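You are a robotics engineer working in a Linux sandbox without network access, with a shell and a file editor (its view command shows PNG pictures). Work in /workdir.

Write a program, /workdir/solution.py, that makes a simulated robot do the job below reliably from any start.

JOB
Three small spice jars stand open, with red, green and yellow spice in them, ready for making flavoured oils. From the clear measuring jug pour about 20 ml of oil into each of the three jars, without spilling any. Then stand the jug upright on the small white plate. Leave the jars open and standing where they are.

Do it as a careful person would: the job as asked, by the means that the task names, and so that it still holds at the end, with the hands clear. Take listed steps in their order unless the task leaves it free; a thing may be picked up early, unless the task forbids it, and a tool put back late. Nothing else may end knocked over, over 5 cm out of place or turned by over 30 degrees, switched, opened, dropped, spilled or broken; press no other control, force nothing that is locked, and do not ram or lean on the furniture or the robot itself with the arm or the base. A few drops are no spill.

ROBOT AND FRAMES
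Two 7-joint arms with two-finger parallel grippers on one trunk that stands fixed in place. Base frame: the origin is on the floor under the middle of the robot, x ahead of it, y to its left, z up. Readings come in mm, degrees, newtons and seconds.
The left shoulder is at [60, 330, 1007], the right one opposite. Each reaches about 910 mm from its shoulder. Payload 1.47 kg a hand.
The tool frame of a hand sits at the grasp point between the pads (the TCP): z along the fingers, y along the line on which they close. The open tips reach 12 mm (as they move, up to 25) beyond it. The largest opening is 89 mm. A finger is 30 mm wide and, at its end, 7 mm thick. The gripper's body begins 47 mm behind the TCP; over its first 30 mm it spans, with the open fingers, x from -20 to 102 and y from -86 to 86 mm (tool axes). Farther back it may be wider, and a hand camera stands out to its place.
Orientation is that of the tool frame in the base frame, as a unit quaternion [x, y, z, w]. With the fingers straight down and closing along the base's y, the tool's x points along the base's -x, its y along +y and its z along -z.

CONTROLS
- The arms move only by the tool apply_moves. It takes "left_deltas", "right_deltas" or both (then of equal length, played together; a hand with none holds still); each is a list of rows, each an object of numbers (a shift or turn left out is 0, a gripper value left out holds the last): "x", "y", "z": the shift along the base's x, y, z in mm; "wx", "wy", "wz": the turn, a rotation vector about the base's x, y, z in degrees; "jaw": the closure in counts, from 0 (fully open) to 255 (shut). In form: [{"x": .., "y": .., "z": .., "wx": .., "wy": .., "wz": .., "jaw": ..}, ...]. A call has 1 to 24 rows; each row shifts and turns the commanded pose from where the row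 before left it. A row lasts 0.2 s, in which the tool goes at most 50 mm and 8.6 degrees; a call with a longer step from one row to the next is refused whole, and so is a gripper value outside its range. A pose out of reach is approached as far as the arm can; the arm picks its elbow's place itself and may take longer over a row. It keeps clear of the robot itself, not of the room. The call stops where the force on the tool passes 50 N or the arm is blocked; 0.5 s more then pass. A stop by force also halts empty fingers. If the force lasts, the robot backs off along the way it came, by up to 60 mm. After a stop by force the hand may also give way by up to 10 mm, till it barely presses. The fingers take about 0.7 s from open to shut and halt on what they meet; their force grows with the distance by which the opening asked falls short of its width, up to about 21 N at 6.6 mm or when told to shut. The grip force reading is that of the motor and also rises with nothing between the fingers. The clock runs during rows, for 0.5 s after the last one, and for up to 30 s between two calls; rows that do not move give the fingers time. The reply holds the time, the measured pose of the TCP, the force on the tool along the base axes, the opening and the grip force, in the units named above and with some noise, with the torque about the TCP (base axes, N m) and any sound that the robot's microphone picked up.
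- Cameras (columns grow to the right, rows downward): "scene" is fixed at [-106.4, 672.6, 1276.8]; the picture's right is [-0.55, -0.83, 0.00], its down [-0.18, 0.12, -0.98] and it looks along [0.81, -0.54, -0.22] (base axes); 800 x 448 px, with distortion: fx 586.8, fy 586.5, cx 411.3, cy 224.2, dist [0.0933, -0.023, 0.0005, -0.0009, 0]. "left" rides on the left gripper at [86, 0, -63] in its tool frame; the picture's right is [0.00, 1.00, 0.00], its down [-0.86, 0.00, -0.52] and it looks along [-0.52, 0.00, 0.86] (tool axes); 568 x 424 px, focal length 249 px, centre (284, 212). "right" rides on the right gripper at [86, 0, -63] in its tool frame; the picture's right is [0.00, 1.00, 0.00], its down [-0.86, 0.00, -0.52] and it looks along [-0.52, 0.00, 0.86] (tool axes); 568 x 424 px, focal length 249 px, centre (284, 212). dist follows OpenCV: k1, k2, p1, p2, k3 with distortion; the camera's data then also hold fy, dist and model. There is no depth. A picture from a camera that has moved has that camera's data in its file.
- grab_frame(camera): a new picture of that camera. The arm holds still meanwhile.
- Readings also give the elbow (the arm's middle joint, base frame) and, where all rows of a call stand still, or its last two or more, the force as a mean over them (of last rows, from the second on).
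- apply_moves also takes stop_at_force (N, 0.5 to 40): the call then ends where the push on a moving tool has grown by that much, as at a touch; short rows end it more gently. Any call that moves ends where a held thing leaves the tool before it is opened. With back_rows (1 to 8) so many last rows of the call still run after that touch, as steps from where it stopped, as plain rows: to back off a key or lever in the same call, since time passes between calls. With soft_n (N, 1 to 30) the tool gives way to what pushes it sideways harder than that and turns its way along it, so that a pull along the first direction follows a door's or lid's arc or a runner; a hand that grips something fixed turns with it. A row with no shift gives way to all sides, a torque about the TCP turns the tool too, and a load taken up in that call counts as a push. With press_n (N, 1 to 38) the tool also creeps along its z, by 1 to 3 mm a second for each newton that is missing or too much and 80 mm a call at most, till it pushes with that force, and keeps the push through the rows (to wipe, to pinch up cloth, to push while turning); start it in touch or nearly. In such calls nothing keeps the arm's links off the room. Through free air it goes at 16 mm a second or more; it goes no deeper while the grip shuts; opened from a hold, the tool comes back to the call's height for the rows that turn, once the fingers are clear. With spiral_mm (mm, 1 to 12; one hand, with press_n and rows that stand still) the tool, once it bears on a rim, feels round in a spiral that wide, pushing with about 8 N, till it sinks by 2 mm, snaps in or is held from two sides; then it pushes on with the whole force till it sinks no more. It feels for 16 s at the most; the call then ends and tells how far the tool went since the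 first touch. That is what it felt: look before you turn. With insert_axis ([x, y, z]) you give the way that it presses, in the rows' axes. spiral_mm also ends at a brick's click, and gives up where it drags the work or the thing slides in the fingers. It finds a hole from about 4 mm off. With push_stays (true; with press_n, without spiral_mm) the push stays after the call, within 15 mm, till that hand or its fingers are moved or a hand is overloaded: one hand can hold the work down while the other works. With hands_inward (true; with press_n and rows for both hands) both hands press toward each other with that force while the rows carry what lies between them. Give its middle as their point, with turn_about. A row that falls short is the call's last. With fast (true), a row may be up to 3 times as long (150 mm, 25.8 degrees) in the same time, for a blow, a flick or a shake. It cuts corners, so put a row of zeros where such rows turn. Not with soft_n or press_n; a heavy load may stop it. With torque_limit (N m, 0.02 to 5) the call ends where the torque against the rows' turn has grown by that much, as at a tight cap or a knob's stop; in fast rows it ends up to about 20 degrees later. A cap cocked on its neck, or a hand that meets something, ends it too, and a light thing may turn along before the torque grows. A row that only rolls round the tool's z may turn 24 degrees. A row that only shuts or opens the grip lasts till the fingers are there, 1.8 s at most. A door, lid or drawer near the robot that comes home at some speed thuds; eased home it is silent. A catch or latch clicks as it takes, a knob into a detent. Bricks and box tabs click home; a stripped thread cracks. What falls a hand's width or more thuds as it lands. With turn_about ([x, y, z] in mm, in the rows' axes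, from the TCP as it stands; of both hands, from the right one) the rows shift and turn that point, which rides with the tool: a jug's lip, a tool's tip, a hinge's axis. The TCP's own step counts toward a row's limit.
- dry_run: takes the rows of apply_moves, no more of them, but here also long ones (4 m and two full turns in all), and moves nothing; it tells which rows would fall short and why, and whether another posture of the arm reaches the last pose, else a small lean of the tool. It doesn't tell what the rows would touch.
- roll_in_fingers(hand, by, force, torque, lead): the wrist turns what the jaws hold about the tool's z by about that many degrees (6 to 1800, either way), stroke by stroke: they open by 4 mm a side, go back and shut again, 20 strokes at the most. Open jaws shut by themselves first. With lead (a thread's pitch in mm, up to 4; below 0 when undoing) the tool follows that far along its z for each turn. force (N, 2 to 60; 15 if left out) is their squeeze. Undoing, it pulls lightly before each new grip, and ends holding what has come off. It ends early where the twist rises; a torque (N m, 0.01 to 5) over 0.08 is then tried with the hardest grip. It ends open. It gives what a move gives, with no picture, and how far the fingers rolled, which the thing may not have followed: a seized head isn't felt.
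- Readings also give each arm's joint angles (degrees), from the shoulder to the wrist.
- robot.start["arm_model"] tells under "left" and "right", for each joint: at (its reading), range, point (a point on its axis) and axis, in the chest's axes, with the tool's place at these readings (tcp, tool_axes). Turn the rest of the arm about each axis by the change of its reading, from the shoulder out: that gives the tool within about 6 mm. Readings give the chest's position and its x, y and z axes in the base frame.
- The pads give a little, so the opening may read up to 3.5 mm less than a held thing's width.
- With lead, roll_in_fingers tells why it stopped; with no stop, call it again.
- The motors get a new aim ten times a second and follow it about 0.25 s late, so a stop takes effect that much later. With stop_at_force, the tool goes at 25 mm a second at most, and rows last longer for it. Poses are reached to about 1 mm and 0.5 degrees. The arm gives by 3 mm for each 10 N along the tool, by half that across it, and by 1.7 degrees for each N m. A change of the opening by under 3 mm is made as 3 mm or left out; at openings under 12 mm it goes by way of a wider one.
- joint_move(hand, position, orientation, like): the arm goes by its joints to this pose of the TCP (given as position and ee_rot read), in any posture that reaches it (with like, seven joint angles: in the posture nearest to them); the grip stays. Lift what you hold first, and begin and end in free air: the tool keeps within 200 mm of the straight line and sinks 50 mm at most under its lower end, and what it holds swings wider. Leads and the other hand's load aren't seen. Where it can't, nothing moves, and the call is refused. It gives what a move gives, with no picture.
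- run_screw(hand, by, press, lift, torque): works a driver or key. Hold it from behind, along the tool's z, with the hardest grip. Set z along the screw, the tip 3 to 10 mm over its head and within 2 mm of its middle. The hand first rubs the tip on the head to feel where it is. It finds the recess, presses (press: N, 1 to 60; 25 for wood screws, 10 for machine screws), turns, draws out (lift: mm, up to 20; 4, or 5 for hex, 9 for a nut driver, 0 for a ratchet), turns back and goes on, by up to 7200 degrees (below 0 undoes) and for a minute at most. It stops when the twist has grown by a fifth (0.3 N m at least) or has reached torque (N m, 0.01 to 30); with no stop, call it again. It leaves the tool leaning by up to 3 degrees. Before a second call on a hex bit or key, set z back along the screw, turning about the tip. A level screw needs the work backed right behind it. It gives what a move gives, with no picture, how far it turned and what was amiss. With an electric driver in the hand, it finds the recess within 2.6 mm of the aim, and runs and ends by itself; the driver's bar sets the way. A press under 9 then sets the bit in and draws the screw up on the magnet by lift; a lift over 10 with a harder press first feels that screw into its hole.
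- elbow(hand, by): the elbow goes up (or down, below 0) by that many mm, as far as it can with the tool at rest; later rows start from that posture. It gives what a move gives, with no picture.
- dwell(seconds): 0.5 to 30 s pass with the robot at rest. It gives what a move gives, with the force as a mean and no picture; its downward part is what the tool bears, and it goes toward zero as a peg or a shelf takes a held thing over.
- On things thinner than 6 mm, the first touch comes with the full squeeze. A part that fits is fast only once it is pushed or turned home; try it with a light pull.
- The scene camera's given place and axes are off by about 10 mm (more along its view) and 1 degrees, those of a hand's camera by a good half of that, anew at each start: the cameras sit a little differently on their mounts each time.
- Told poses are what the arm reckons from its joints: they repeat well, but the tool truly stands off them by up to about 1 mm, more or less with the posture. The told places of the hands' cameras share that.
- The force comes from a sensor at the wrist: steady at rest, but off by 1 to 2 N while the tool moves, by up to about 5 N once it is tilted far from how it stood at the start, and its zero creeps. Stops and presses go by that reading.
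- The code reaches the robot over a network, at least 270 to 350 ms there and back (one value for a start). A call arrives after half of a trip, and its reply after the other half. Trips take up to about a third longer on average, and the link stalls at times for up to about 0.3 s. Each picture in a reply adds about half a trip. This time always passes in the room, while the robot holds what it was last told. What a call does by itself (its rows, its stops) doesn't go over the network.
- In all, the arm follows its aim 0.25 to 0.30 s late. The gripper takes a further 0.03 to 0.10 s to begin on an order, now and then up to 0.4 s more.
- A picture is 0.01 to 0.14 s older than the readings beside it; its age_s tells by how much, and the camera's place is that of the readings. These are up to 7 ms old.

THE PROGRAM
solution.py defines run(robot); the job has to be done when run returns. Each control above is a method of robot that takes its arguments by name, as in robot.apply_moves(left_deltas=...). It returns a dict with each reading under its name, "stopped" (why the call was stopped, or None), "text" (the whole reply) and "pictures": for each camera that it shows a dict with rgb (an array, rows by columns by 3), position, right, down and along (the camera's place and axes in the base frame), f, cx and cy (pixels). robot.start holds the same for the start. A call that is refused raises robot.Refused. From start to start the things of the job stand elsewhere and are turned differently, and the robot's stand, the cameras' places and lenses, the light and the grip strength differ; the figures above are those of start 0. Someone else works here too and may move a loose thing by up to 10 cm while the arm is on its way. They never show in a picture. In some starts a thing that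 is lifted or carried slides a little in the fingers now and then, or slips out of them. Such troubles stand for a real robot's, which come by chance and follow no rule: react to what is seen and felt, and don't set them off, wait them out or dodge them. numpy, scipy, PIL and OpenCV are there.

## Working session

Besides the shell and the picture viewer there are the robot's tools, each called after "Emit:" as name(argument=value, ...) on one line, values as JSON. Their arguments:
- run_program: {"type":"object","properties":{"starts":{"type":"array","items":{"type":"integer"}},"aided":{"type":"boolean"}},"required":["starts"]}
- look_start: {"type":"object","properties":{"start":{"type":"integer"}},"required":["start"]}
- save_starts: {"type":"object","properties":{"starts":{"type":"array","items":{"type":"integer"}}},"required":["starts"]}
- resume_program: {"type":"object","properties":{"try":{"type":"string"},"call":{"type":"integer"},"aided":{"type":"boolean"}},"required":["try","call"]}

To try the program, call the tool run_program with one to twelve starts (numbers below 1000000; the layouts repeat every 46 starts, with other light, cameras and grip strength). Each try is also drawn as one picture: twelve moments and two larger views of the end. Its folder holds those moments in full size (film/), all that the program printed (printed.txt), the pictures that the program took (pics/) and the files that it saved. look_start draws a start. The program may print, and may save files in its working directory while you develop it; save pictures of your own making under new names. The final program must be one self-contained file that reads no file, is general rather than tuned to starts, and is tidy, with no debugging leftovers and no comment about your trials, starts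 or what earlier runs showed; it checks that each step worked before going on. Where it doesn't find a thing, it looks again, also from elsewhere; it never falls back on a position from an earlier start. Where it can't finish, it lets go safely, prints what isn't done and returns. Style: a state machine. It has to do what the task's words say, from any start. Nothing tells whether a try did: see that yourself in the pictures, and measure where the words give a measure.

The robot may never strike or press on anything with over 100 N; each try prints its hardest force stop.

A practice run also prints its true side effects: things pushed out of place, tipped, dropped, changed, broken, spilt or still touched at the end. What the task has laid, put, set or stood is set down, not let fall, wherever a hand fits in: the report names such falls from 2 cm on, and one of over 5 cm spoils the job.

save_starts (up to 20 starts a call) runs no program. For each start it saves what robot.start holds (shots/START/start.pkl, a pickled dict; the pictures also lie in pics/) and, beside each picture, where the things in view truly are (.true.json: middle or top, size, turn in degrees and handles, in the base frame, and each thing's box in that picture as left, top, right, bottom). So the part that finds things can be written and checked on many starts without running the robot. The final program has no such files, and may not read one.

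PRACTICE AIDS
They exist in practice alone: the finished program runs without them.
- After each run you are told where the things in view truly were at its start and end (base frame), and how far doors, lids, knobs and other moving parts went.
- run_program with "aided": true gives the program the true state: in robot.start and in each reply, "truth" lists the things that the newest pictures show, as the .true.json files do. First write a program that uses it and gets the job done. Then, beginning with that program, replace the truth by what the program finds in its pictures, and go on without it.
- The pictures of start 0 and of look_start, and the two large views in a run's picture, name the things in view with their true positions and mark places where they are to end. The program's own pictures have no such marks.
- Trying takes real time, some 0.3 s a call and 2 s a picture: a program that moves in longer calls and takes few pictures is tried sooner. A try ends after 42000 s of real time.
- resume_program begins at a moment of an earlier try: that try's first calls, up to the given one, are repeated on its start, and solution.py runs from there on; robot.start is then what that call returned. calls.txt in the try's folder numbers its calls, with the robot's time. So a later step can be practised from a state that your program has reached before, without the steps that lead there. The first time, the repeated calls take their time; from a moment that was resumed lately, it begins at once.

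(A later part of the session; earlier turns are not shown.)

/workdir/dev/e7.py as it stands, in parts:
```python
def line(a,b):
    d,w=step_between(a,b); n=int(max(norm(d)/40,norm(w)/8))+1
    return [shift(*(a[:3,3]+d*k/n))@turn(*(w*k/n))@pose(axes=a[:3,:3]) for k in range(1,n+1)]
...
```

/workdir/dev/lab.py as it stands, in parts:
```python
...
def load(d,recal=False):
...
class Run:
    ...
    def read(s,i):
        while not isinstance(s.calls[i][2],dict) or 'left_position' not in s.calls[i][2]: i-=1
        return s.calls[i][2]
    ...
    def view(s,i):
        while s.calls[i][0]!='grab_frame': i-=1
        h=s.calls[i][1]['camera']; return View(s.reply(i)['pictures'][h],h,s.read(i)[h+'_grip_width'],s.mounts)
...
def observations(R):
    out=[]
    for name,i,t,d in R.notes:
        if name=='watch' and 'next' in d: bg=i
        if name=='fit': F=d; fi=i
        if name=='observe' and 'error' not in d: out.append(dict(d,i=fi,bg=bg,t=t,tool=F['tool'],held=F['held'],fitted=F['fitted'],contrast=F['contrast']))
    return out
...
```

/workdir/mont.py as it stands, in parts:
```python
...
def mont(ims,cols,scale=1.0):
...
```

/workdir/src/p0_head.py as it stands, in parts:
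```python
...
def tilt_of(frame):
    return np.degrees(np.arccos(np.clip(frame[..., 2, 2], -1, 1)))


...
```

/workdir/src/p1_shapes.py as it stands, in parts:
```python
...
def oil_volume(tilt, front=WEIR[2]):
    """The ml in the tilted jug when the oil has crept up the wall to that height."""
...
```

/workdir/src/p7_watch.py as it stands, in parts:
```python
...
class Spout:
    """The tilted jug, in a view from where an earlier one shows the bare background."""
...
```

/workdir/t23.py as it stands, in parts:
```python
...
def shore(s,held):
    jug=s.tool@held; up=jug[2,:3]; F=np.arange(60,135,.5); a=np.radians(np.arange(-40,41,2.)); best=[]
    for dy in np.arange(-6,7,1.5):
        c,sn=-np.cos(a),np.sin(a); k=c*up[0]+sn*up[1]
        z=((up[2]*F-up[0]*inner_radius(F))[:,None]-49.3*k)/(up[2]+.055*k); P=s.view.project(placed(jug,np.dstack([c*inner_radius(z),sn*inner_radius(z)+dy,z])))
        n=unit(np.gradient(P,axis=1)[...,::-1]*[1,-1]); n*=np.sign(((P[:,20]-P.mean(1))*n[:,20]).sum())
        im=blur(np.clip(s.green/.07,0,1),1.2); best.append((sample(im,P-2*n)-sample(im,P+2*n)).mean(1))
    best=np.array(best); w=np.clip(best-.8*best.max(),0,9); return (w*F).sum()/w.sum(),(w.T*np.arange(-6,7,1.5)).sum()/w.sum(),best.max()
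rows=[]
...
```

```bash
cd /workdir && cat src/p3_views.py src/p4_find.py src/p5_counter.py
```

```text
# ---------------------------------------------------------------------------------- pictures

def blur(image, sigma):
    return cv2.GaussianBlur(np.asarray(image, np.float32), (0, 0), sigma)


def sample(image, pixels):
    """The image's values at pixels (..., 2), and zero outside it."""
    where = np.asarray(pixels, np.float32)
    values = cv2.remap(np.asarray(image, np.float32), where.reshape(-1, where.shape[-2], 2), None,
                       cv2.INTER_LINEAR)
    return values.reshape(where.shape[:-1] + image.shape[2:])


def grain(gray, fine, coarse):
    """The pattern of a picture, whatever its local brightness and contrast."""
    detail = blur(gray, fine) - blur(gray, coarse)
    return detail / np.sqrt(blur(detail ** 2, coarse) + 2.0)


class Grid:
    """Square cells over the counter; rows run along x and columns along y."""

    def __init__(self, low, high, size):
        self.low, self.size = np.array(low, float), size
        axes = [np.arange(a, b, size) for a, b in zip(low, high)]
        self.places = np.stack(np.meshgrid(*axes, indexing="ij"), -1).astype(np.float32)

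    def at(self, z):
        return np.dstack([self.places, np.full(self.places.shape[:2], z, np.float32)])

    def pixels(self, places):
        return ((np.asarray(places)[..., :2] - self.low) / self.size)[..., ::-1]


class Sight:
    """A picture of some size into which points can be projected."""

    def cover(self, parts):
        """The pixels that convex parts, given by their corners, cover."""
        mask = np.zeros(self.size, np.uint8)
        for part in parts:
            cv2.fillConvexPoly(mask, cv2.convexHull(self.project(part).round().astype(np.int32)), 1)
        return mask > 0


class View(Sight):
    """A picture of a hand's camera. The mounts, shared by all views, correct its told pose."""

    def __init__(self, picture, hand, opening, mounts):
        axes = np.c_[picture["right"], picture["down"], picture["along"]]
        self.told = pose(picture["position"], Rotation.from_matrix(axes).as_matrix())
        self.hand, self.opening, self.mounts = hand, opening, mounts
        self.rgb = np.asarray(picture["rgb"], np.uint8)
        self.size = self.rgb.shape[:2]
        self.gray = cv2.cvtColor(self.rgb, cv2.COLOR_RGB2GRAY).astype(np.float32)
        self.tint = np.log(blur(self.rgb, 0.8) + 5) @ TINT
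        self.focal, self.centre = picture["f"], np.array([picture["cx"], picture["cy"]]) - 0.5

    @property
    def frame(self):
        return self.told @ self.mounts[self.hand]

    def project(self, points):
        frame = self.frame
        local = (points - frame[:3, 3]) @ frame[:3, :3]
        pixels = self.centre + self.focal * local[..., :2] / np.maximum(local[..., 2:], 1)
        return np.clip(pixels, -9999, 9999)

    def on_level(self, pixels, z):
        frame = self.frame
        rays = np.c_[(pixels - self.centre) / self.focal, np.ones(len(pixels))] @ frame[:3, :3].T
        return frame[:3, 3] + rays * (z - frame[2, 3]) / rays[:, 2:]

    def clear(self, hidden_by=()):
        """1 where neither the hand's own fingers nor the given parts are in the way."""
        tool, inner = self.told @ inv(CAMERA), self.opening / 2 - 2
        finger = np.r_[box((-18, 18), (inner, inner + 16), (-14, 31 - inner / 3))]
        link = np.r_[box((-20, 20), (inner, inner + 20), [-8]),
                     box((-20, 20), (8, inner / 2 + 66), [-50])]
        parts = [placed(tool, part * [1, side, 1]) for part in (finger, link) for side in (1, -1)]
        parts.append(placed(tool, box((-22, 24), (-40, 40), [-44])))
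        return np.float32(~self.cover(parts + list(hidden_by)))


def landmarks(view, level):
    """Distinct specks of the counter: their pixels, and how they look from above."""
    grid = Grid(*WORK_AREA, 1.5)
    pixels = view.project(grid.at(level))
    seen = cv2.erode(np.uint8(sample(view.clear(), pixels) > 0.99), np.ones((9, 9)))
    keys, looks = cv2.SIFT_create(1200).detectAndCompute(np.uint8(sample(view.gray, pixels)), seen)
    places = grid.low + grid.size * np.array([key.pt[::-1] for key in keys]).reshape(-1, 2)
    return places, view.project(np.c_[places, np.full(len(places), level)]), looks


def calibrate(views, level):
    """Set the cameras' mounts so that all views agree on the counter, and give its height.

    Gives None where the views have too little in common.
    """
    marks, pairs, mounts = [landmarks(view, level) for view in views], [], views[0].mounts
    for i, j in zip(*np.triu_indices(len(views), 1)):
        (places_a, pixels_a, looks_a), (places_b, pixels_b, looks_b) = marks[i], marks[j]
        if min(len(places_a), len(places_b)) < 10:
            continue
        found = np.array([(best.queryIdx, best.trainIdx)
                          for best, second in cv2.BFMatcher().knnMatch(looks_a, looks_b, k=2)
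                          if best.distance < 0.72 * second.distance
                          and norm(places_a[best.queryIdx] - places_b[best.trainIdx]) < 70])
        if len(found) >= 10:
            a, b = found[::1 + len(found) // 80].T
            pairs.append((views[i], pixels_a[a], views[j], pixels_b[b]))
    if len(pairs) < len(views):
        return None

    def misfit(x):
        for hand, offset in zip(HANDS, x[:12].reshape(2, 6)):
            mounts[hand] = shift(*offset[:3]) @ turn(*offset[3:] / 8)
        gaps = [(a.on_level(pixels_a, x[12]) - b.on_level(pixels_b, x[12]))[:, :2].ravel()
                for a, pixels_a, b, pixels_b in pairs]
        return np.concatenate(gaps + [x[:12] / 10])

    rough = least_squares(misfit, np.r_[np.zeros(12), level], loss="soft_l1", ftol=1e-4).x
    fine = least_squares(misfit, rough, loss="cauchy", ftol=1e-5).x
    return fine[12] if np.median(np.abs(misfit(fine))) < 1.5 else None


# ------------------------------------------------------------------------ finding the things

def outline(view, parts, spacing):
    """Pixels along the joint silhouette of convex parts: places, outward normals and lengths."""
    hulls = [cv2.convexHull(np.float32(view.project(part)))[:, 0].astype(float) for part in parts]
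    sides = [np.roll(hull, -1, 0) - hull + 1e-9 for hull in hulls]
    normals = [unit(side[:, ::-1] * [1, -1]) for side in sides]
    pieces = []
    for k, (hull, side) in enumerate(zip(hulls, sides)):
        lengths = np.minimum(norm(side, axis=1), 400)
        counts = np.ceil(lengths / spacing).astype(int)
        index = np.repeat(np.arange(len(hull)), counts)
        part = (np.arange(len(index)) - (counts.cumsum() - counts)[index] + 0.5) / counts[index]
        pixels, weights = hull[index] + side[index] * part[:, None], (lengths / counts)[index]
        for other in set(range(len(hulls))) - {k}:
            outside = (pixels @ normals[other].T - (hulls[other] * normals[other]).sum(1)).max(1)
            weights = weights * np.clip(outside + 0.5, 0, 1)
        pieces.append((pixels, normals[k][index], weights))
    return [np.concatenate(column) for column in zip(*pieces)]


class Silhouettes:
    """Pictures in which a thing is brighter than what lies round it."""

    def __init__(self, views, images, masks, width):
        self.width = width
        self.layers = [(view, np.dstack([blur(image, 0.8 * width), blur(mask, width) ** 4]))
                       for view, image, mask in zip(views, images, masks)]

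    def contrast(self, parts):
        """The mean step in brightness across the outline of the parts."""
        total, length = 0.0, 1e-6
        for view, layer in self.layers:
            pixels, normals, weights = outline(view, parts, 1.5 * self.width)
            inner, outer = sample(layer, pixels + normals * [[[-self.width]], [[self.width]]])
            total += (inner[:, 0] - outer[:, 0]) @ (weights * inner[:, 1] * outer[:, 1])
            length += weights.sum()
        return total / length


def climb(score, guess, steps):
    """The values near the guess at which the score is highest, and that score."""
    simplex = np.r_[np.zeros((1, len(guess))), np.eye(len(guess))]
    result = minimize(lambda x: -score(guess + x * steps), simplex[0], method="Nelder-Mead",
                      options=dict(initial_simplex=simplex, xatol=0.05, fatol=np.inf))
    return guess + result.x * steps, -result.fun


def moved(parts, frame):
    return [placed(frame, part) for part in parts]


def showing(views, points):
    return [view for view in views if sample(view.clear(), view.project(points)).mean() > 0.15]


def peaks(score, grid, spacing, count):
    """The places of the highest local maxima."""
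    tops = (score == ndimage.maximum_filter(score, int(spacing / grid.size))) & (score > 0)
    return grid.places[tops][np.argsort(-score[tops])[:count]].astype(float)


def seen_from_above(views, images, grid, z):
    """The mean of the images over a level plane; one view alone counts for less."""
    total, count = 0.0, 0.3
    for view, image in zip(views, images):
        pixels, clear = view.project(grid.at(z)), view.clear()
        total, count = total + sample(image * clear, pixels), count + sample(clear, pixels)
    return total / count


def hue_and_saturation(view):
    """Colours with the camera's cast taken out."""
    rgb = blur(view.rgb, 0.7) + 6
    cast = np.median((rgb / rgb.mean(2, keepdims=True))[view.clear() > 0], axis=0)
    hsv = cv2.cvtColor(rgb / cast, cv2.COLOR_RGB2HSV)
    return hsv[..., 0], hsv[..., 1]


def whiteness(view):
    """How white each pixel is, against the counter."""
    bright = view.gray / np.percentile(view.gray[view.clear() > 0], 30)
    white = np.clip(bright - 1.3, 0, 1) * np.clip(3 - 10 * hue_and_saturation(view)[1], 0, 1)
    return np.float32(white)


def spiciness(view, colour):
    hue, saturation = hue_and_saturation(view)
    middle, spread, full = SPICES[colour]
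    off = np.abs((hue - middle + 180) % 360 - 180)
    return np.clip(2 - off / spread, 0, 1) * np.clip(2.2 * saturation / full - 0.7, 0, 1)


def disc_response(image, radius):
    """The mean over a disc round each pixel, less the mean over a ring round that disc."""
    reach = int(1.3 * radius + 3)
    distance = np.hypot(*np.mgrid[-reach:reach + 1, -reach:reach + 1])
    disc, rim = distance < radius, (distance > radius + 1) & (distance <= reach)
    return cv2.filter2D(np.float32(image), -1, disc / disc.sum() - rim / rim.sum())


def fit_round_thing(views, image_of, shapes, place, level):
    """The place, near the one given, at which the shapes' outlines are clearest, and how clear."""
    def contrast(xy):
        return np.mean([edges.contrast([shape + [*xy, level]]) for shape in shapes])

    views = showing(views, shapes[0] + [*place, level])
    images, masks = [image_of(view) for view in views], [view.clear() for view in views]
    for width in (4.0, 2.0):
        edges = Silhouettes(views, images, masks, width)
        place, clearness = climb(contrast, place, width)
    return place, clearness


def fit_jar(views, level, colour, place):
    return fit_round_thing(views, lambda view: spiciness(view, colour), SPICE, place, level)


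def find_jar(views, level, colour):
    """The place of the jar with spice of that colour, or None."""
    images, grid = [spiciness(view, colour) for view in views], Grid(*WORK_AREA, 4.0)
    top, low = (disc_response(seen_from_above(views, images, grid, level + height), 18 / grid.size)
                for height in (SPICE_HEIGHT - 5, 12))
    tall = top - 0.3 * ndimage.maximum_filter(low, 25)  # the lids have the same colours
    for place in peaks(tall - 0.22, grid, 40, 3):
        place, contrast = fit_jar(views, level, colour, place)
        if contrast > 0.13:
            return place
    return None


def find_plate(views, level):
    """The place of the white plate, or None."""
    images, grid = [whiteness(view) for view in views], Grid(*WORK_AREA, 4.0)
    top = seen_from_above(views, images, grid, level + PLATE_HEIGHT)
    for place in peaks(disc_response(top, PLATE_RADIUS / grid.size) - 0.2, grid, 80, 3):
        place, contrast = fit_round_thing(views, whiteness, PLATE, place, level)
        if contrast > 0.3:
            return place
    return None


class Overhead(Sight):
    """A view redrawn on the plane of the counter, where the stone looks alike in all views."""

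    GRID = Grid(*WORK_AREA, 2.0)

    def __init__(self, view, level):
        self.level, self.eye, self.size = level, view.frame[:3, 3], self.GRID.places.shape[:2]
        pixels = view.project(self.GRID.at(level))
        gray = sample(view.gray, pixels)
        self.seen = cv2.erode(np.uint8(sample(view.clear(), pixels) > 0.99), np.ones((5, 5))) > 0
        self.seen &= norm(self.GRID.places - self.eye[:2], axis=2) < 2.2 * (self.eye[2] - level)
        self.grain = grain(gray, 1, 3) * self.seen
        self.tint = blur(sample(view.tint, pixels), 1)
        self.likeness = np.zeros_like(gray)

    def project(self, points):
        scale = (self.eye[2] - self.level) / np.maximum(self.eye[2] - points[..., 2:], 10)
        return self.GRID.pixels(self.eye + (points - self.eye) * scale)

    def compare(self, other):
        """Note in both views where they show the same pattern."""
        both, mine, theirs = (cv2.blur(a.grain * b.grain, (11, 11))
                              for a, b in ((self, other), (self, self), (other, other)))
        likeness = both / np.sqrt(np.maximum(mine, 0.5) * np.maximum(theirs, 0.5))
        for overhead in (self, other):
            overhead.likeness = np.maximum(overhead.likeness, likeness)

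    def bare(self):
        """Where the line of sight reaches the counter."""
        disc = cv2.getStructuringElement(cv2.MORPH_ELLIPSE, (11, 11))
        return cv2.morphologyEx(np.uint8(self.likeness > 0.7), cv2.MORPH_OPEN, disc) > 0


class Counter:
    """The top of the counter, as all views so far show it."""

    def __init__(self, views, level):
        self.level, self.overheads = level, []
        self.add(views)
        stone = np.any([o.bare() & (blur(o.tint, 3) < 0.008) for o in self.overheads], 0)
        labels = ndimage.label(ndimage.binary_opening(stone, iterations=4))[0]
        self.free = labels == 1 + np.bincount(labels.ravel())[1:].argmax()
        xs, ys = Overhead.GRID.places[:, 0, 0], Overhead.GRID.places[0, :, 1]
        self.front, self.back = xs[self.free.sum(1) > 150][0], xs[self.free.sum(1) > 15][-1]
        self.right, self.left = ys[self.free.sum(0) > 90][[0, -1]]

    def add(self, views):
        """Take these views into the map, and give them as they look from above."""
        for view in views:
            new = Overhead(view, self.level)
            for old in self.overheads:
                new.compare(old)
            self.overheads.append(new)
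        added = self.overheads[-len(views):]
        for overhead in added:
            bare = overhead.bare()
            overhead.tint -= np.median(overhead.tint[bare if bare.any() else overhead.seen])
        return added

    def forget(self, parts):
        """Leave out what the views so far show of a thing that may not stay where it is."""
        for overhead in self.overheads:
            overhead.seen &= ~overhead.cover(parts)

    def on_top(self, places, margin=0.0):
        """Which places lie between the counter's edges, the wall and the sink."""
        x, y = np.moveaxis(places, -1, 0)
        return np.min([x - self.front, self.back - x, y - self.right, self.left - y], 0) > margin

    def standing(self, x, y, yaw):
        return shift(x, y, self.level) @ turn(z=yaw)

    def heights(self, grid, known):
        """How high things may stand in each cell, but for the known ones (place, radius).

        Space is free where a line of sight passes through it to the bare counter.
        """
        bare = [np.float32(overhead.bare()) for overhead in self.overheads]
        standing = self.on_top(grid.places, 35)
        for place, radius in known:
            standing &= norm(grid.places - place, axis=2) > radius
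        heights, allowed = np.zeros(standing.shape), standing.copy()
        for height in range(10, TALLEST_THING, 10):
            points = grid.at(self.level + height)
            solid = allowed & (np.max([sample(mask, overhead.project(points))
                                       for overhead, mask in zip(self.overheads, bare)], 0) < 0.5)
            standing = ndimage.binary_opening(standing & solid, np.ones((2, 2)))
            heights[ndimage.binary_dilation(standing, iterations=3, mask=solid)] = height + 10
        x, y = grid.places.transpose(2, 0, 1)
        heights[(y > self.left + 120) & (x > self.back - 300)] = TAP_HEIGHT
        return heights

    def spot_jug(self, overheads, jars):
        """The place at which these views show a round pool of oil in something clear, or None."""
        grid = Grid(*WORK_AREA, 3.0)
        on_top = self.on_top(Overhead.GRID.places)

        def at_height(height, image_of):
            total, count = 0.0, 0.3
            for overhead in overheads:
                shown = on_top & overhead.seen & ~overhead.cover(jars)
                pixels = overhead.project(grid.at(self.level + height))
                total = total + sample(image_of(overhead) * shown, pixels)
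                count = count + sample(shown, pixels)
            return total / count

        oil = at_height(14, lambda o: np.interp(blur(o.tint, 1.5), OIL_TINTS, [0, 1, 1, -1]))
        clear = 1 - blur(at_height(110, lambda o: 1 - o.likeness), 8)
        score = disc_response(oil, 49 / grid.size) * np.minimum(clear / 0.6, 1)
        return next(iter(peaks(score * self.on_top(grid.places, 25) - 0.3, grid, 80, 1)), None)

    def haze(self, overheads, jars, jug_parts, width):
        """How much greener these views are than the stone is with nothing in the way."""
        shown = [o.seen & ~o.cover(jars + jug_parts) for o in self.overheads]
        stack = np.dstack([np.where(where, o.tint, np.float32(np.inf))
                           for o, where in zip(self.overheads, shown)])
        stack.sort()
        count = np.sum(shown, 0)[..., None]
        stone = np.where(count > 0, np.take_along_axis(stack, (count - 1) // 2, 2), 0)[..., 0]
        return Silhouettes(overheads, [np.clip((o.tint - stone) / 0.03, -0.3, 1) for o in overheads],
                           [o.seen & ~o.cover(jars) for o in overheads], width)

    def fit_jug(self, overheads, jars, place):
        """The pose of the jug that stands near a place, or None if it or its handle is unclear."""
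        edges = self.haze(overheads, jars, [JUG_BODY * [1.12, 1.12, 1] + [*place, self.level]], 2.5)
        place = climb(lambda xy: edges.contrast([JUG_BODY + [*xy, self.level]]), place, 2.5)[0]
        yaws = np.arange(0, 360, 3.0)
        scores = np.array([edges.contrast(moved(JUG, self.standing(*place, yaw))) for yaw in yaws])
        values = np.r_[place, yaws[scores.argmax()]]
        scores = np.roll(scores - np.median(scores), -scores.argmax())
        around = moved([part * [1.04, 1.1, 1] for part in JUG], self.standing(*values))
        edges = self.haze(overheads, jars, around, 1.5)
        values, contrast = climb(lambda x: edges.contrast(moved(JUG, self.standing(*x))), values, 1.5)
        sure = contrast > 0.13 and scores[7:-6].max() < 0.85 * scores[0]
        return self.standing(*values) if sure else None


    def shows_jug(self, view, jars, jug):
        """Whether the view shows the jug where it is expected."""
        def contrast(offset):
            frame = shift(*offset) @ jug
            return edges.contrast(moved(JUG, frame)) + edges.contrast(moved(POOL, frame))

        edges = self.haze(self.add([view]), jars, moved(JUG, jug), 2.5)
        return contrast([0, 0]) > max(0.08, *map(contrast, ring(16, 0, 8)))
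```

```bash
cd /workdir && cat src/p6_plan.py; cat dev/lab.py dev/dbg.py dev/miss.py t23.py t22.py show.py
```

```text
# ---------------------------------------------------------------------------------- planning

def jar_parts(jars, level):
    jar = np.r_[ring(JAR_RADIUS + 3, 0, 12), ring(JAR_RADIUS + 3, JAR_HEIGHT, 12)]
    return [jar + [*place, level] for place in jars.values()]


class Room:
    """Where everything stands, and how far points are from it."""

    def __init__(self, counter, jars, plate, jug_place):
        self.counter, self.level = counter, counter.level
        self.jars, self.plate = jars, plate
        self.jug = counter.standing(*jug_place, 0)  # None while a hand holds it
        self.grid = Grid(*WORK_AREA, 10.0)
        known = [(place, 45) for place in jars.values()] + [(plate, 115), (jug_place, 85)]
        self.heights = counter.heights(self.grid, known)
        empty = np.arange(1, 500, 10) > self.heights[..., None]
        self.field = ndimage.distance_transform_edt(empty, sampling=10) + 10  # the map errs wide
        self.wall = max(counter.back, plate[0] + PLATE_RADIUS)

    def mouth(self, colour):
        return np.r_[self.jars[colour], self.level + JAR_HEIGHT]

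    def jar_parts(self):
        return jar_parts(self.jars, self.level)

    def to_things(self, points, but=None):
        """The distance to the wall, the clutter and the jars, but for the jar of one colour."""
        cells = (points - [*self.grid.low, self.level]) / 10
        gap = ndimage.map_coordinates(self.field, np.moveaxis(cells, -1, 0), order=1, mode="nearest")
        for colour in self.jars.keys() - {but}:
            off = points - self.mouth(colour)
            beside = np.hypot(off[..., 0], off[..., 1]) - JAR_RADIUS
            gap = np.minimum(gap, np.hypot(np.maximum(beside, 0), np.maximum(off[..., 2], 0)))
        return np.minimum(gap, self.wall - points[..., 0])

    def distance(self, floor, but=None):
        """The distance function, with all up to that height over the counter taken as solid."""
        def to_anything(points):
            over = np.maximum(points[..., 2] - self.level - floor, self.counter.front - points[..., 0])
            return np.minimum(over, self.to_things(points, but))

        return to_anything

    def aloft(self):
        """The distance function for long ways: they pass over loose things wherever these are."""
        return self.distance(JAR_HEIGHT + 5 if self.jug is None else LIP[2])

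    def free_places(self):
        """Places on the bare counter with room for the jug."""
        places = self.grid.places[::6, ::6].reshape(-1, 2).astype(float)
        gap = self.to_things(np.c_[places, np.full(len(places), self.level)])
        gap = np.minimum(gap, norm(places - self.plate, axis=1) - PLATE_RADIUS + 30)
        return places[self.counter.on_top(places, 90) & (gap > 115)]


def unknown_room(points):
    """The distance to wherever things may stand, as long as nothing has been seen."""
    x, y, z = np.moveaxis(points, -1, 0) - np.reshape([0, 0, USUAL_COUNTER_HEIGHT], (3, 1, 1))
    low, tall = np.maximum(z - 180, 250 - x), np.maximum(z - TALLEST_THING, 650 - x)
    return np.min([low, tall, np.max([z - TAP_HEIGHT, 560 - x, 420 - y], 0), 870 - x], 0)


def with_jug(held):
    """The balls round a hand that holds the jug at that pose in its tool frame."""
    return np.r_[HAND_BALLS, np.c_[placed(held, JUG_BALLS[:, :3]), JUG_BALLS[:, 3]]]


def grasp_stroke(jug, tool_in_jug):
    """The tool's poses from over the standing jug to its handle, and up with it."""
    tool = jug @ tool_in_jug
    before = tool @ shift(z=-60)
    return np.array([shift(z=100) @ before, before, tool, shift(z=150) @ tool])


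def pour_stroke(mouth, heading, held):
    return np.array([pouring(mouth, heading, tilt) @ inv(held) for tilt in POUR_TILTS])


def watch_stroke(mouth, bearing, slope, distance, roll):
    """The tool's poses from over a place to that place, from which it sees the jar's mouth."""
    eye = mouth + placed(turn(z=bearing) @ turn(y=-slope), [distance, 0, 0])
    tool = looking(eye, mouth - [0, 0, JAR_HEIGHT - 10], [0, 0, 1])
    tool = tool @ CAMERA @ turn(z=roll) @ inv(CAMERA)
    return np.array([shift(z=60) @ tool, tool])


def askance(bearing, heading):
    """The cost of watching a pour from that bearing instead of from straight ahead."""
    aside = np.abs((bearing - heading) % 360 - 180)
    return np.where(aside <= 75, (aside / 45) ** 2, np.inf)


def feasible(space, strokes):
    """Which strokes the arm could follow at all: their indices, its postures, and the costs."""
    index, q = space.arm.postures(strokes[:, 0])
    if not len(index):
        return index, np.empty((0, strokes.shape[1], 7)), np.empty(0)
    trails, costs = space.rate(q, strokes[index])
    good = np.isfinite(costs)
    return index[good], trails[good], costs[good]


def least_costs(space, strokes):
    index, _, costs = feasible(space, strokes)
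    least = np.full(len(strokes), np.inf)
    np.minimum.at(least, index, costs)
    return least


Pour = namedtuple("Pour", "cost watch holder_balls watcher_balls")


class Planner:
    """Tells which hand can do what, with which grip."""

    HEADINGS = np.arange(0.0, 360, 15)
    WATCHES = np.array([(bearing, slope, distance, roll) for bearing in HEADINGS
                        for slope, distance in ((40, 205), (54, 205), (35, 280), (50, 280), (68, 250))
                        for roll in (-70, -35, 0, 35, 70)])

    def __init__(self, arms, room):
        self.arms, self.room = arms, room
        self.watch_plans = {}

    def space(self, hand, on_tool=HAND_BALLS, but=None):
        return Space(self.arms[hand], on_tool, self.room.distance(PLATE_HEIGHT, but))

    def watches(self, hand, colour):
        key = hand, colour, str(self.room.jars)
        if key not in self.watch_plans:
            strokes = np.array([watch_stroke(self.room.mouth(colour), *w) for w in self.WATCHES])
            self.watch_plans[key] = feasible(self.space(hand), strokes)
        return self.watch_plans[key]

    def pours(self, hand, held, colour):
        """Ways to pour into a jar while the other hand watches, the best first."""
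        load, result = with_jug(held), []
        strokes = np.array([pour_stroke(self.room.mouth(colour), a, held) for a in self.HEADINGS])
        watch, watch_trails, watch_costs = self.watches(OTHER[hand], colour)
        if not len(watch):
            return []
        bearings, slopes, distances, rolls = self.WATCHES[watch].T
        watch_costs = watch_costs + np.abs(slopes - 50) / 25 + (distances - 205) / 50 + np.abs(rolls) / 70
        theirs, their_radii = self.arms[OTHER[hand]].balls(watch_trails[:, -1], HAND_BALLS)
        for k, trail, cost in zip(*feasible(self.space(hand, load, colour), strokes)):
            mine = self.arms[hand].ball_list(trail, load)
            costs = cost + watch_costs + askance(bearings, self.HEADINGS[k])
            for w in np.argsort(costs)[:min(40, np.isfinite(costs).sum())]:
                watcher = np.c_[theirs[w], their_radii]
                if gap_between(mine, watcher) > 30:
                    result.append(Pour(costs[w], tuple(self.WATCHES[watch[w]]), mine, watcher))
                    break
        return sorted(result, key=lambda pour: pour.cost)

    def stands(self, places, height=0.0):
        """Poses of the jug at these places in which it touches nothing."""
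        jugs = np.array([shift(z=height) @ self.room.counter.standing(*place, yaw)
                         for place in places for yaw in self.HEADINGS[::1 + (len(places) > 1)]])
        centres = np.array([placed(jug, JUG_BALLS[:, :3]) for jug in jugs]).reshape(-1, len(JUG_BALLS), 3)
        return jugs[(self.room.to_things(centres) - JUG_BALLS[:, 3]).min(1) > 12]

    def grasp_costs(self, hand, grip, jugs):
        return least_costs(self.space(hand), np.array([grasp_stroke(jug, grip.tool) for jug in jugs]))

    def worth(self, hand, grip, colours):
        """How much of what is left to do gets done with that grip, and how easily."""
        if not grip.by_handle:
            return -10.0
        costs = [pours[0].cost for colour in colours if (pours := self.pours(hand, grip.held, colour))]
        on_plate = self.stands([self.room.plate], PLATE_FLOOR)
        if len(costs) == len(colours) and len(on_plate):
            costs.append(self.grasp_costs(hand, grip, on_plate).min())
        return sum(12 - min(cost, 8) for cost in costs if np.isfinite(cost))

    def grasps(self, colours):
        """The hands and grips that can take the standing jug, the best first."""
        options = [(cost - self.worth(hand, grip, colours), hand, grip)
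                   for hand in HANDS for grip in GRIPS
                   if np.isfinite(cost := self.grasp_costs(hand, grip, [self.room.jug])[0])]
        return [option[1:] for option in sorted(options, key=lambda option: option[0])]

    def regrasp_costs(self, jugs, colours):
        """For each pose of the standing jug, how poorly the job could go on from there."""
        costs = [self.grasp_costs(hand, grip, jugs) - worth for hand in HANDS for grip in GRIPS
                 if len(jugs) and (worth := self.worth(hand, grip, colours)) > 0]
        return np.min(costs, axis=0, initial=np.inf)

import pickle,glob,time,sys,os,re
sys.path.insert(0,'/workdir')
from mont import mont,plot
exec(compile(''.join(open(f).read() for f in sorted(glob.glob('/workdir/src/p*.py'))),'sol','exec'))
def load(d,recal=False):
    n=int(d.split('start')[1]); L=pickle.load(open(d+'/log.pkl','rb')); s=pickle.load(open('shots/%d/start.pkl'%n,'rb'))
    mounts={h:np.eye(4) for h in HANDS}
    S=[View(s['pictures'][h],h,88.8,mounts) for h in HANDS]; J=[]
    for l in L: (S if l['tag']=='s' else J).append(View(l['pic'],l['cam'],l['read'][l['cam']+'_grip_width'],mounts))
    T={}
    for l in L:
        for t in l['truth']: T[(t['name'],tuple(t['centre']))]=t
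    if recal or not os.path.exists(d+'/cal.pkl'):
        z=calibrate(S,900.); pickle.dump((z,dict(mounts)),open(d+'/cal.pkl','wb'))
    z,m=pickle.load(open(d+'/cal.pkl','rb')); mounts.update(m)
    return S,J,z,list(T.values())
DIRS=sorted(glob.glob('runs/019_*'),key=lambda d:int(d.split('start')[1]))
def true_jug(T):
    t=[t for t in T if 'jug' in t['name']][0]; a=np.radians(t['yaw']); return np.r_[np.array(t['centre'][:2])-16*np.array([np.cos(a),np.sin(a)]),t['yaw']]
def true_jar_parts(T,z): return [np.r_[ring(24,0,12),ring(24,100,12)]+[*t['centre'][:2],z] for t in T if t['name']=='spice jar']
wrap=lambda a:(a+180)%360-180
def planner(n):
    d='runs/019_start%d'%n; S,J,z,T=load(d); tj=true_jug(T); st=pickle.load(open('shots/%d/start.pkl'%n,'rb'))
    R=Room(Counter(S,z),dict(zip(SPICES,[np.array(t['centre'][:2]) for t in T if t['name']=='spice jar'])),[np.array(t['centre'][:2]) for t in T if 'plate' in t['name']][0],tj[:2])
    R.jug=R.counter.standing(*tj); return Planner({h:Arm(st,h) for h in HANDS},R),R
class Run:
    def __init__(s,d):
        s.d=d if '/' in d else sorted(glob.glob('runs/*'+d))[-1]; s.calls,s.notes=pickle.load(open(s.d+'/rec.pkl','rb'))
        s.mounts=([n[3]['mounts'] for n in s.notes if 'mounts' in n[3]] or [{h:np.eye(4) for h in HANDS}])[-1]
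        F=[f for f in sorted(glob.glob(s.d+'/pics/*.png'),key=lambda f:int(os.path.basename(f).split('_')[0])) if '/000_' not in f]
        s.files=dict(zip([i for i,c in enumerate(s.calls) if c[0]=='grab_frame'],F))
    def read(s,i):
        while not isinstance(s.calls[i][2],dict) or 'left_position' not in s.calls[i][2]: i-=1
        return s.calls[i][2]
    def reply(s,i):
        o=s.calls[i][2]
        return {**o,'pictures':{c:{**p,'rgb':cv2.imread(s.files[i] if i else s.d+'/pics/000_%s.png'%c)[...,::-1].copy()} for c,p in o['pictures'].items()}}
    def view(s,i):
        while s.calls[i][0]!='grab_frame': i-=1
        h=s.calls[i][1]['camera']; return View(s.reply(i)['pictures'][h],h,s.read(i)[h+'_grip_width'],s.mounts)
    def tool(s,i,h): r=s.read(i); return pose(r[h+'_position'],Rotation.from_quat(r[h+'_ee_rot']).as_matrix())
    def truth(s,i,name):
        while s.calls[i][0]!='grab_frame': i-=1
        return [t for t in s.calls[i][2].get('truth') or [] if name in t['name']]
def observations(R):
    out=[]
    for name,i,t,d in R.notes:
        if name=='watch' and 'next' in d: bg=i
        if name=='fit': F=d; fi=i
        if name=='observe' and 'error' not in d: out.append(dict(d,i=fi,bg=bg,t=t,tool=F['tool'],held=F['held'],fitted=F['fitted'],contrast=F['contrast']))
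    return out
def dots(im,v,parts,col):
    for p,n,w in zip(*outline(v,parts,5)):
        if w>0: cv2.circle(im,tuple(p.round().astype(int)),0,col)

import pickle as _pk, traceback as _tb, time as _tm
class _Rec:
    def __init__(s, r): s.r=r; s.start=r.start; s.Refused=r.Refused; s.log=[('start',{},s.slim(r.start))]
    def slim(s,o): return {**o,'pictures':{c:{k:v for k,v in p.items() if k!='rgb'} for c,p in (o.get('pictures') or {}).items()}}
    def __getattr__(s,n):
        def f(**k):
            try: o=getattr(s.r,n)(**k)
            except s.r.Refused as e: s.log.append((n,k,str(e))); raise
            s.log.append((n,k,s.slim(o))); return o
        return f
_N=[]
def _wrap(cls,name,fn):
    old=getattr(cls,name)
    def new(*a,**k):
        try: r=old(*a,**k)
        except Exception as e: _N.append((name,len(_R.log)-1,_R.log[-1][2].get('time') if isinstance(_R.log[-1][2],dict) else None,dict(error=repr(e)))); raise
        _N.append((name,len(_R.log)-1,_J.body.readings['time'],fn(r,*a))); return r
    setattr(cls,name,new)
def _state(r,j):
    R=j.room
    return dict(next=r.name,todo=list(j.todo),holder=j.holder,grip=j.grip and [g is j.grip for g in GRIPS].index(True),volume=j.volume,mounts=dict(j.body.mounts),
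        **(dict(level=R.level,jars=dict(R.jars),plate=R.plate,jug=R.jug) if R else {}))
for _s in State:
    if _s.name!='DONE': _wrap(Job,_s.name.lower(),_state)
_wrap(Spout,'fit',lambda r,s,h:dict(held=h,fitted=r[0],contrast=r[1],tool=s.tool))
_ridge=ridge
def ridge(p):
    r=_ridge(p); _N.append(('rivulet',0,0,dict(r=r))); return r
_wrap(Pourer,'observe',lambda r,p:dict(asked=p.asked,tilt=p.tilt,front=p.front,running=p.running,mouth=p.mouth,heading=p.heading,hand=p.hand,held=p.body.held[p.hand]))
_wrap(Counter,'shows_jug',lambda r,c,v,jars,jug:dict(r=r,jug=jug))
_wrap(Job,'check_plate',lambda r,j,v:{})
def run(robot):
    global _R,_J
    _R=_Rec(robot); _J=Job(_R); t=_tm.process_time()
    try: _J.run()
    except Exception: print(_tb.format_exc()[-700:])
    finally: _pk.dump((_R.log,_N),open('rec.pkl','wb'))
    print('calls',len(_R.log),'t',_J.body.readings['time'],'cpu',round(_tm.process_time()-t),'left ml',_J.volume and round(_J.volume))

_pi=Pourer.__init__; _cnt=[0]
def _init(s,body,hand,mouth,heading,*a):
    if _cnt[0]==int(abs(body.robot.start['left_position'][0])*10)%3:
        mouth=mouth+turn(z=heading)[:3,0]*42; print('MISS next')
    _cnt[0]+=1; _pi(s,body,hand,mouth,heading,*a)
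Pourer.__init__=_init
exec(open('dev/lab.py').read())
def shore(s,held):
    jug=s.tool@held; up=jug[2,:3]; F=np.arange(60,135,.5); a=np.radians(np.arange(-40,41,2.)); best=[]
    for dy in np.arange(-6,7,1.5):
        c,sn=-np.cos(a),np.sin(a); k=c*up[0]+sn*up[1]
        z=((up[2]*F-up[0]*inner_radius(F))[:,None]-49.3*k)/(up[2]+.055*k); P=s.view.project(placed(jug,np.dstack([c*inner_radius(z),sn*inner_radius(z)+dy,z])))
        n=unit(np.gradient(P,axis=1)[...,::-1]*[1,-1]); n*=np.sign(((P[:,20]-P.mean(1))*n[:,20]).sum())
        im=blur(np.clip(s.green/.07,0,1),1.2); best.append((sample(im,P-2*n)-sample(im,P+2*n)).mean(1))
    best=np.array(best); w=np.clip(best-.8*best.max(),0,9); return (w*F).sum()/w.sum(),(w.T*np.arange(-6,7,1.5)).sum()/w.sum(),best.max()
rows=[]
for a in sys.argv[1:]:
    R=Run(a); O=observations(R)
    for bg in sorted({o['bg'] for o in O}):
        P=[o for o in O if o['bg']==bg]; k=[o['running'] for o in P].index(True); B=R.view(bg); im=np.full((220,300,3),255,np.uint8); t0=P[k]['tilt']
        for f in range(70,131,10): cv2.line(im,(0,int((135-f)*3)),(300,int((135-f)*3)),(150,150,150) if f==120 else (225,225,225))
        for t in range(-8,3): cv2.line(im,(220+t*26,0),(220+t*26,220),(150,150,150) if t==0 else (225,225,225))
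        for t in np.arange(-8,0.1,.2): cv2.circle(im,(int(220+t*26),int((135-brentq(lambda f:oil_volume(t0+t,f)-oil_volume(t0),20,140))*3)),0,(255,0,0))
        r=[]
        for j,o in enumerate(P):
            f,dy,c=shore(Spout(R.view(o['i']),B,o['tool'],o['held']),P[k]['held']); r.append((dy,c)); cv2.circle(im,(int(220+(o['tilt']-t0)*26),int((135-f)*3)),2,(0,0,255) if j>=k else (0,0,0),-1)
        cv2.putText(im,'%s dy %.1f c %.2f'%(a[4:],*np.median(r,0)),(3,12),0,.4,0); im[-1]=0; im[:,-1]=0; rows.append(im)
cv2.imwrite('v/a.png',mont(rows,6))
exec(open('dev/lab.py').read())
out=[]
for a in('021_start11','021_start7','021_start1','021_start13'):
    R=Run(a); N=[n for n in R.notes if n[0]=='shows_jug'][:2]; d=R.notes[1][3]; z=d['level']; jars=jar_parts(d['jars'],z)
    C=Counter([R.view(k) for k in R.files if k<=R.notes[1][1]],z)
    for _,i,t,e in N:
        v=R.view(i); o=C.add([v]); jug=e['jug']; r=[]
        for off in((0,0),(8,0),(0,-8),(-20,0),(0,20),(40,40)):
            j=shift(*off)@jug; E=C.haze(o,jars,moved([p*[1.04,1.1,1] for p in JUG],j),2.5); x0=np.r_[j[:2,3],yaw_of(j)]
            x,c=climb(lambda x:E.contrast(moved(JUG,C.standing(*x))),x0,2.); r.append('%.3f>%.3f %s'%(E.contrast(moved(JUG,j)),c,(x-x0).round().astype(int)))
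        print(a[4:],' | '.join(r)); C.overheads.pop()
        im=cv2.cvtColor(np.uint8(np.clip(70+2500*(v.tint-np.median(v.tint)),0,255)),8); dots(im,v,moved(JUG,jug),(0,0,255)); out.append(im)
    for n in [n for n in R.notes if n[0]=='check_plate'][:1]:
        for off in((0,0),(30,0),(-30,0),(0,30),(0,-30),(60,60)):
            p,c=fit_round_thing([R.view(n[1])],lambda view:np.log(view.gray+20),PLATE,d['plate']+off,z); print('plate',(p-d['plate']-off).round(),round(c,3),end=' ')
        print()
cv2.imwrite('v/a.png',mont(out,4,.7))
exec(open('dev/lab.py').read())
R=Run(sys.argv[1]); full=len(sys.argv)>2
for name,i,t,d in R.notes:
    if name=='fit': F=d
    elif name=='rivulet': r=d['r']
    elif name=='observe' and 'error' not in d:
        if full: print('  %d t%.0f a%.2f m%.2f f%d r%.3f c%.2f'%(i,t,d['asked'],d['tilt'],d['front'],r,F['contrast']),(placed(F['tool']@F['fitted'],LIP)-d['mouth']).round().astype(int))
    elif 'error' in d: print(name,i,t,d['error'])
    elif 'next' in d: print(name,i,t,d['next'],d['todo'],d['holder'],d['grip'],d['volume'] and round(d['volume']),None if d.get('jug') is None else (d['jug'][:2,3].round(1),round(yaw_of(d['jug']),1)))
```

```bash
cd /workdir && cat > t24.py <<'E'
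src=open('t23.py').read(); exec(src[:src.index('rows=[]')])
TRUE={7:27,1:14,11:22,13:21,23:21,44:19}; rows=[]; D={}
for n,true in TRUE.items():
    R=Run('022_start%d'%n); O=observations(R); m=int(abs(R.calls[0][2]['left_position'][0])*10)%3
    for q,bg in enumerate(sorted({o['bg'] for o in O})):
        P=[o for o in O if o['bg']==bg]; k=[o['running'] for o in P].index(True); B=R.view(bg); held=P[k]['held']
        f=np.array([shore(Spout(R.view(o['i']),B,o['tool'],o['held']),held)[0] for o in P]); th=np.array([tilt_of(o['tool']@held) for o in P]); t=np.array([o['t'] for o in P])
        D[n,q]=(t,th,f,k,true if q==m else None)
pickle.dump(D,open('v/shore.pkl','wb'))
E
python3 t24.py; cat > t25.py <<'E'
exec(open('dev/lab.py').read())
D=pickle.load(open('v/shore.pkl','rb')); rows=[]
for (n,q),(t,th,f,k,true) in D.items():
    pre=(th>th[k]-5)&(np.arange(len(t))<k-1)
    off=brentq(lambda o:np.median([oil_volume(a,b+o) for a,b in zip(th[pre],f[pre])])-oil_volume(th[k]-.2),-30,40)
    V=np.array([oil_volume(a,b+off) for a,b in zip(th,f)]); V0=np.median(V[pre])
    print(n,q,'off %.1f V0 %.1f (n%d sd %.1f) end %.1f dose %.1f'%(off,V0,pre.sum(),V[pre].std(),np.median(V[-3:]),V0-np.median(V[-3:])),'tilt-end %.1f'%oil_volume(th[-1]),true)
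    im=np.full((200,320,3),255,np.uint8)
    for g in range(-30,11,5): cv2.line(im,(0,50-g*4),(320,50-g*4),(150,150,150) if g%20==0 else (225,225,225))
    for j in range(len(t)):
        x=int(170+(t[j]-t[k])*2.5); cv2.circle(im,(x,int(50-(V[j]-V0)*4)),2,(0,0,255) if j>=k else (0,0,0),-1); cv2.circle(im,(x,int(50-(oil_volume(th[j])-V0)*4)),1,(255,0,0))
    cv2.putText(im,'%d #%d true %s'%(n,q,true),(3,190),0,.45,0); im[-1]=0; im[:,-1]=0; rows.append(im)
cv2.imwrite('v/a.png',mont(rows,6))
E
python3 t25.py
```

```text
7 0 off 9.2 V0 121.1 (n16 sd 2.4) end 101.0 dose 20.1 tilt-end 101.9 None
7 1 off 5.3 V0 88.7 (n11 sd 2.4) end 59.8 dose 28.9 tilt-end 67.9 None
7 2 off 9.1 V0 60.2 (n10 sd 1.4) end 37.7 dose 22.5 tilt-end 39.8 27
1 0 off 11.0 V0 154.5 (n15 sd 2.0) end 140.9 dose 13.7 tilt-end 133.9 None
1 1 off 12.1 V0 137.0 (n7 sd 3.8) end 119.8 dose 17.3 tilt-end 116.9 None
1 2 off 12.1 V0 117.8 (n6 sd 1.5) end 101.4 dose 16.5 tilt-end 98.8 14
11 0 off 12.6 V0 131.1 (n13 sd 3.3) end 110.5 dose 20.6 tilt-end 110.4 22
11 1 off 10.7 V0 113.8 (n5 sd 2.9) end 95.8 dose 18.0 tilt-end 91.6 None
11 2 off 7.0 V0 83.8 (n11 sd 1.6) end 58.1 dose 25.7 tilt-end 63.5 None
13 0 off 16.6 V0 184.9 (n11 sd 5.0) end 180.1 dose 4.7 tilt-end 165.3 None
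13 1 off 13.3 V0 166.5 (n6 sd 2.2) end 151.5 dose 14.9 tilt-end 151.5 None
13 2 off 19.0 V0 147.7 (n8 sd 6.4) end 131.5 dose 16.2 tilt-end 126.2 21
23 0 off 8.8 V0 164.0 (n9 sd 7.7) end 150.1 dose 13.9 tilt-end 144.8 21
23 1 off 9.1 V0 143.2 (n8 sd 3.5) end 126.8 dose 16.4 tilt-end 124.4 None
23 2 off 9.3 V0 120.5 (n9 sd 2.0) end 94.8 dose 25.7 tilt-end 99.6 None
44 0 off 6.3 V0 141.4 (n8 sd 2.8) end 109.3 dose 32.0 tilt-end 123.9 None
44 1 off 13.2 V0 124.9 (n7 sd 3.4) end 105.2 dose 19.7 tilt-end 104.1 19
44 2 off 11.0 V0 104.9 (n6 sd 3.6) end 83.5 dose 21.3 tilt-end 85.6 None
```

View /workdir/v/a.png

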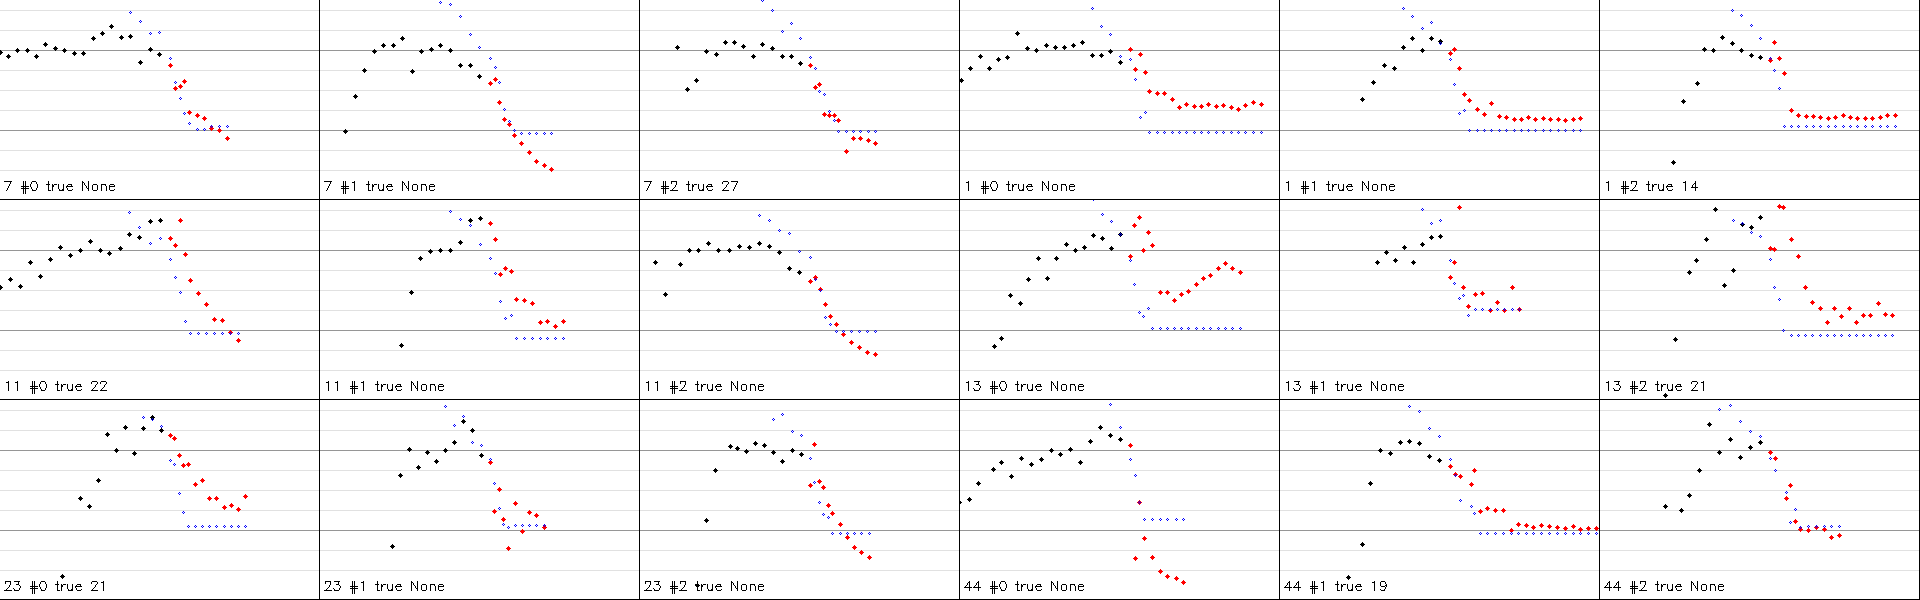

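```bash
cd /workdir; cat > t26.py <<'E'
exec(open('dev/lab.py').read())
R=Run('022_start1')
W=[(i,c[2]) for i,c in enumerate(R.calls) if c[0]=='dwell']
print(W[30][1]['text']); print(R.calls[W[30][0]+1][2]['text'][:600])
for i,w in W[22:42]: print(i,w['time'],w['left_torque'],w['right_torque'],w['left_mean force'],w['right_mean force'])
E
python3 t26.py; cat mkflow.py
```

```text
time: 294.6
left_position: [684.2, -107.0, 1160.6]
left_ee_rot: [0.656, -0.387, 0.504, -0.407]
left_force: [0.9, -1.0, -4.5]
left_mean force: [0.98, -0.99, -4.46]
left_torque: [0.14, -0.19, 0.23]
left_grip_width: 9.9
left_finger_force: 27.7
left_joint angles: [66.6, 34.0, -30.9, 74.5, -74.1, 43.7, 31.2]
left_elbow: [164.9, 156.1, 1225.0]
right_position: [611.2, -317.3, 1069.4]
right_ee_rot: [0.763, 0.441, 0.41, -0.237]
right_force: [-1.1, -0.8, 1.1]
right_mean force: [-1.06, -0.81, 0.99]
right_torque: [-0.05, -0.07, -0.06]
right_grip_width: 27.6
right_finger_force: 0.1
right_joint angles: [7.0, 2.8, -24.6, 112.5, 63.6, 67.2, -105.7]
right_elbow: [124.1, -344.1, 1297.0]
chest position: [-0.0, 0.1, 1007.0]
chest axes: [[1.0, 0.0, -0.0001], [0.0, 1.0, 0.0], [0.0001, 0.0, 1.0]]
taken
152 260.4 [0.15, -0.13, 0.21] [-0.02, -0.09, -0.07] [0.66, -1.05, -4.46] [-1.08, -0.88, 1.04]
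155 264.1 [0.15, -0.15, 0.22] [-0.03, -0.06, -0.04] [0.88, -1.11, -4.49] [-1.08, -0.9, 1.03]
158 268.0 [0.14, -0.17, 0.22] [-0.05, -0.06, -0.05] [0.79, -1.07, -4.49] [-1.05, -0.87, 1.03]
161 271.9 [0.15, -0.19, 0.27] [-0.03, -0.06, -0.05] [0.89, -1.12, -4.54] [-1.07, -0.9, 1.03]
171 282.8 [0.15, -0.17, 0.24] [-0.04, -0.06, -0.05] [0.97, -1.07, -4.52] [-1.02, -0.83, 0.98]
173 285.8 [0.15, -0.17, 0.24] [-0.06, -0.04, -0.03] [0.96, -1.08, -4.5] [-1.05, -0.84, 0.97]
175 288.7 [0.15, -0.2, 0.24] [-0.03, -0.06, -0.03] [0.99, -1.07, -4.48] [-1.03, -0.85, 0.98]
177 291.6 [0.14, -0.18, 0.22] [0.02, -0.1, -0.04] [0.97, -1.01, -4.48] [-1.04, -0.82, 0.98]
179 294.6 [0.14, -0.19, 0.23] [-0.05, -0.07, -0.06] [0.98, -0.99, -4.46] [-1.06, -0.81, 0.99]
181 297.6 [0.14, -0.19, 0.23] [-0.02, -0.07, -0.07] [1.0, -1.0, -4.44] [-1.04, -0.82, 1.0]
183 300.5 [0.15, -0.19, 0.23] [-0.03, -0.07, -0.05] [0.96, -0.98, -4.46] [-1.04, -0.83, 1.01]
185 303.4 [0.14, -0.18, 0.22] [-0.03, -0.05, -0.02] [0.96, -1.01, -4.46] [-1.07, -0.8, 1.05]
187 306.3 [0.14, -0.18, 0.22] [-0.08, -0.03, -0.03] [0.93, -1.0, -4.5] [-1.07, -0.8, 1.04]
189 309.3 [0.14, -0.19, 0.2] [-0.03, -0.07, -0.05] [0.93, -0.99, -4.48] [-1.08, -0.8, 1.05]
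191 312.3 [0.14, -0.18, 0.21] [-0.06, -0.06, -0.05] [0.96, -0.93, -4.5] [-1.04, -0.8, 1.06]
193 315.2 [0.14, -0.19, 0.2] [-0.02, -0.06, -0.03] [0.95, -0.91, -4.52] [-1.06, -0.81, 1.09]
195 318.2 [0.14, -0.2, 0.22] [-0.04, -0.05, -0.03] [0.93, -0.94, -4.53] [-1.04, -0.81, 1.08]
197 321.3 [0.14, -0.19, 0.21] [-0.02, -0.08, -0.06] [0.94, -0.95, -4.53] [-1.08, -0.81, 1.07]
199 324.3 [0.14, -0.18, 0.21] [-0.05, -0.06, -0.05] [1.0, -0.94, -4.52] [-1.08, -0.83, 1.05]
209 350.3 [0.45, -0.04, 0.21] [-0.14, -0.12, -0.12] [1.23, -0.76, -5.01] [-0.81, -0.93, 1.8]
exec(open('dev/lab.py').read())
R=Run(sys.argv[1]); o=min(observations(R),key=lambda o:abs(o['i']-int(sys.argv[2]))); print(o['i'],o['asked'],o['tilt'])
s=''.join(open(f).read() for f in sorted(glob.glob('/workdir/src/p*.py')))
s+='''
def run(robot):
    b=Body.__new__(Body); b.robot=robot; b.mounts={h:np.eye(4) for h in HANDS}; b.way_out={}; h=%r; b.held={h:np.array(%r)}; b.wait(.5)
    p=Pourer(b,h,np.array(%r),%r,None,None); a=%r
    for t,w,n in %s+[(62,2,1)]:
        b.move(h,[p.tool_at(t)],Body.SLOW,p.tool_at(a)); a=t; f=[]
        for k in range(n):
            if w: b.wait(w); f.append(b.readings[h+'_mean force'][2])
            b.look(OTHER[h])
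        print(t,round(p.tilt,2),f)
'''%(o['hand'],o['held'].tolist(),o['mouth'].tolist(),float(o['heading']),float(o['asked']),sys.argv[3])
open('solution.py','w').write(s)
```

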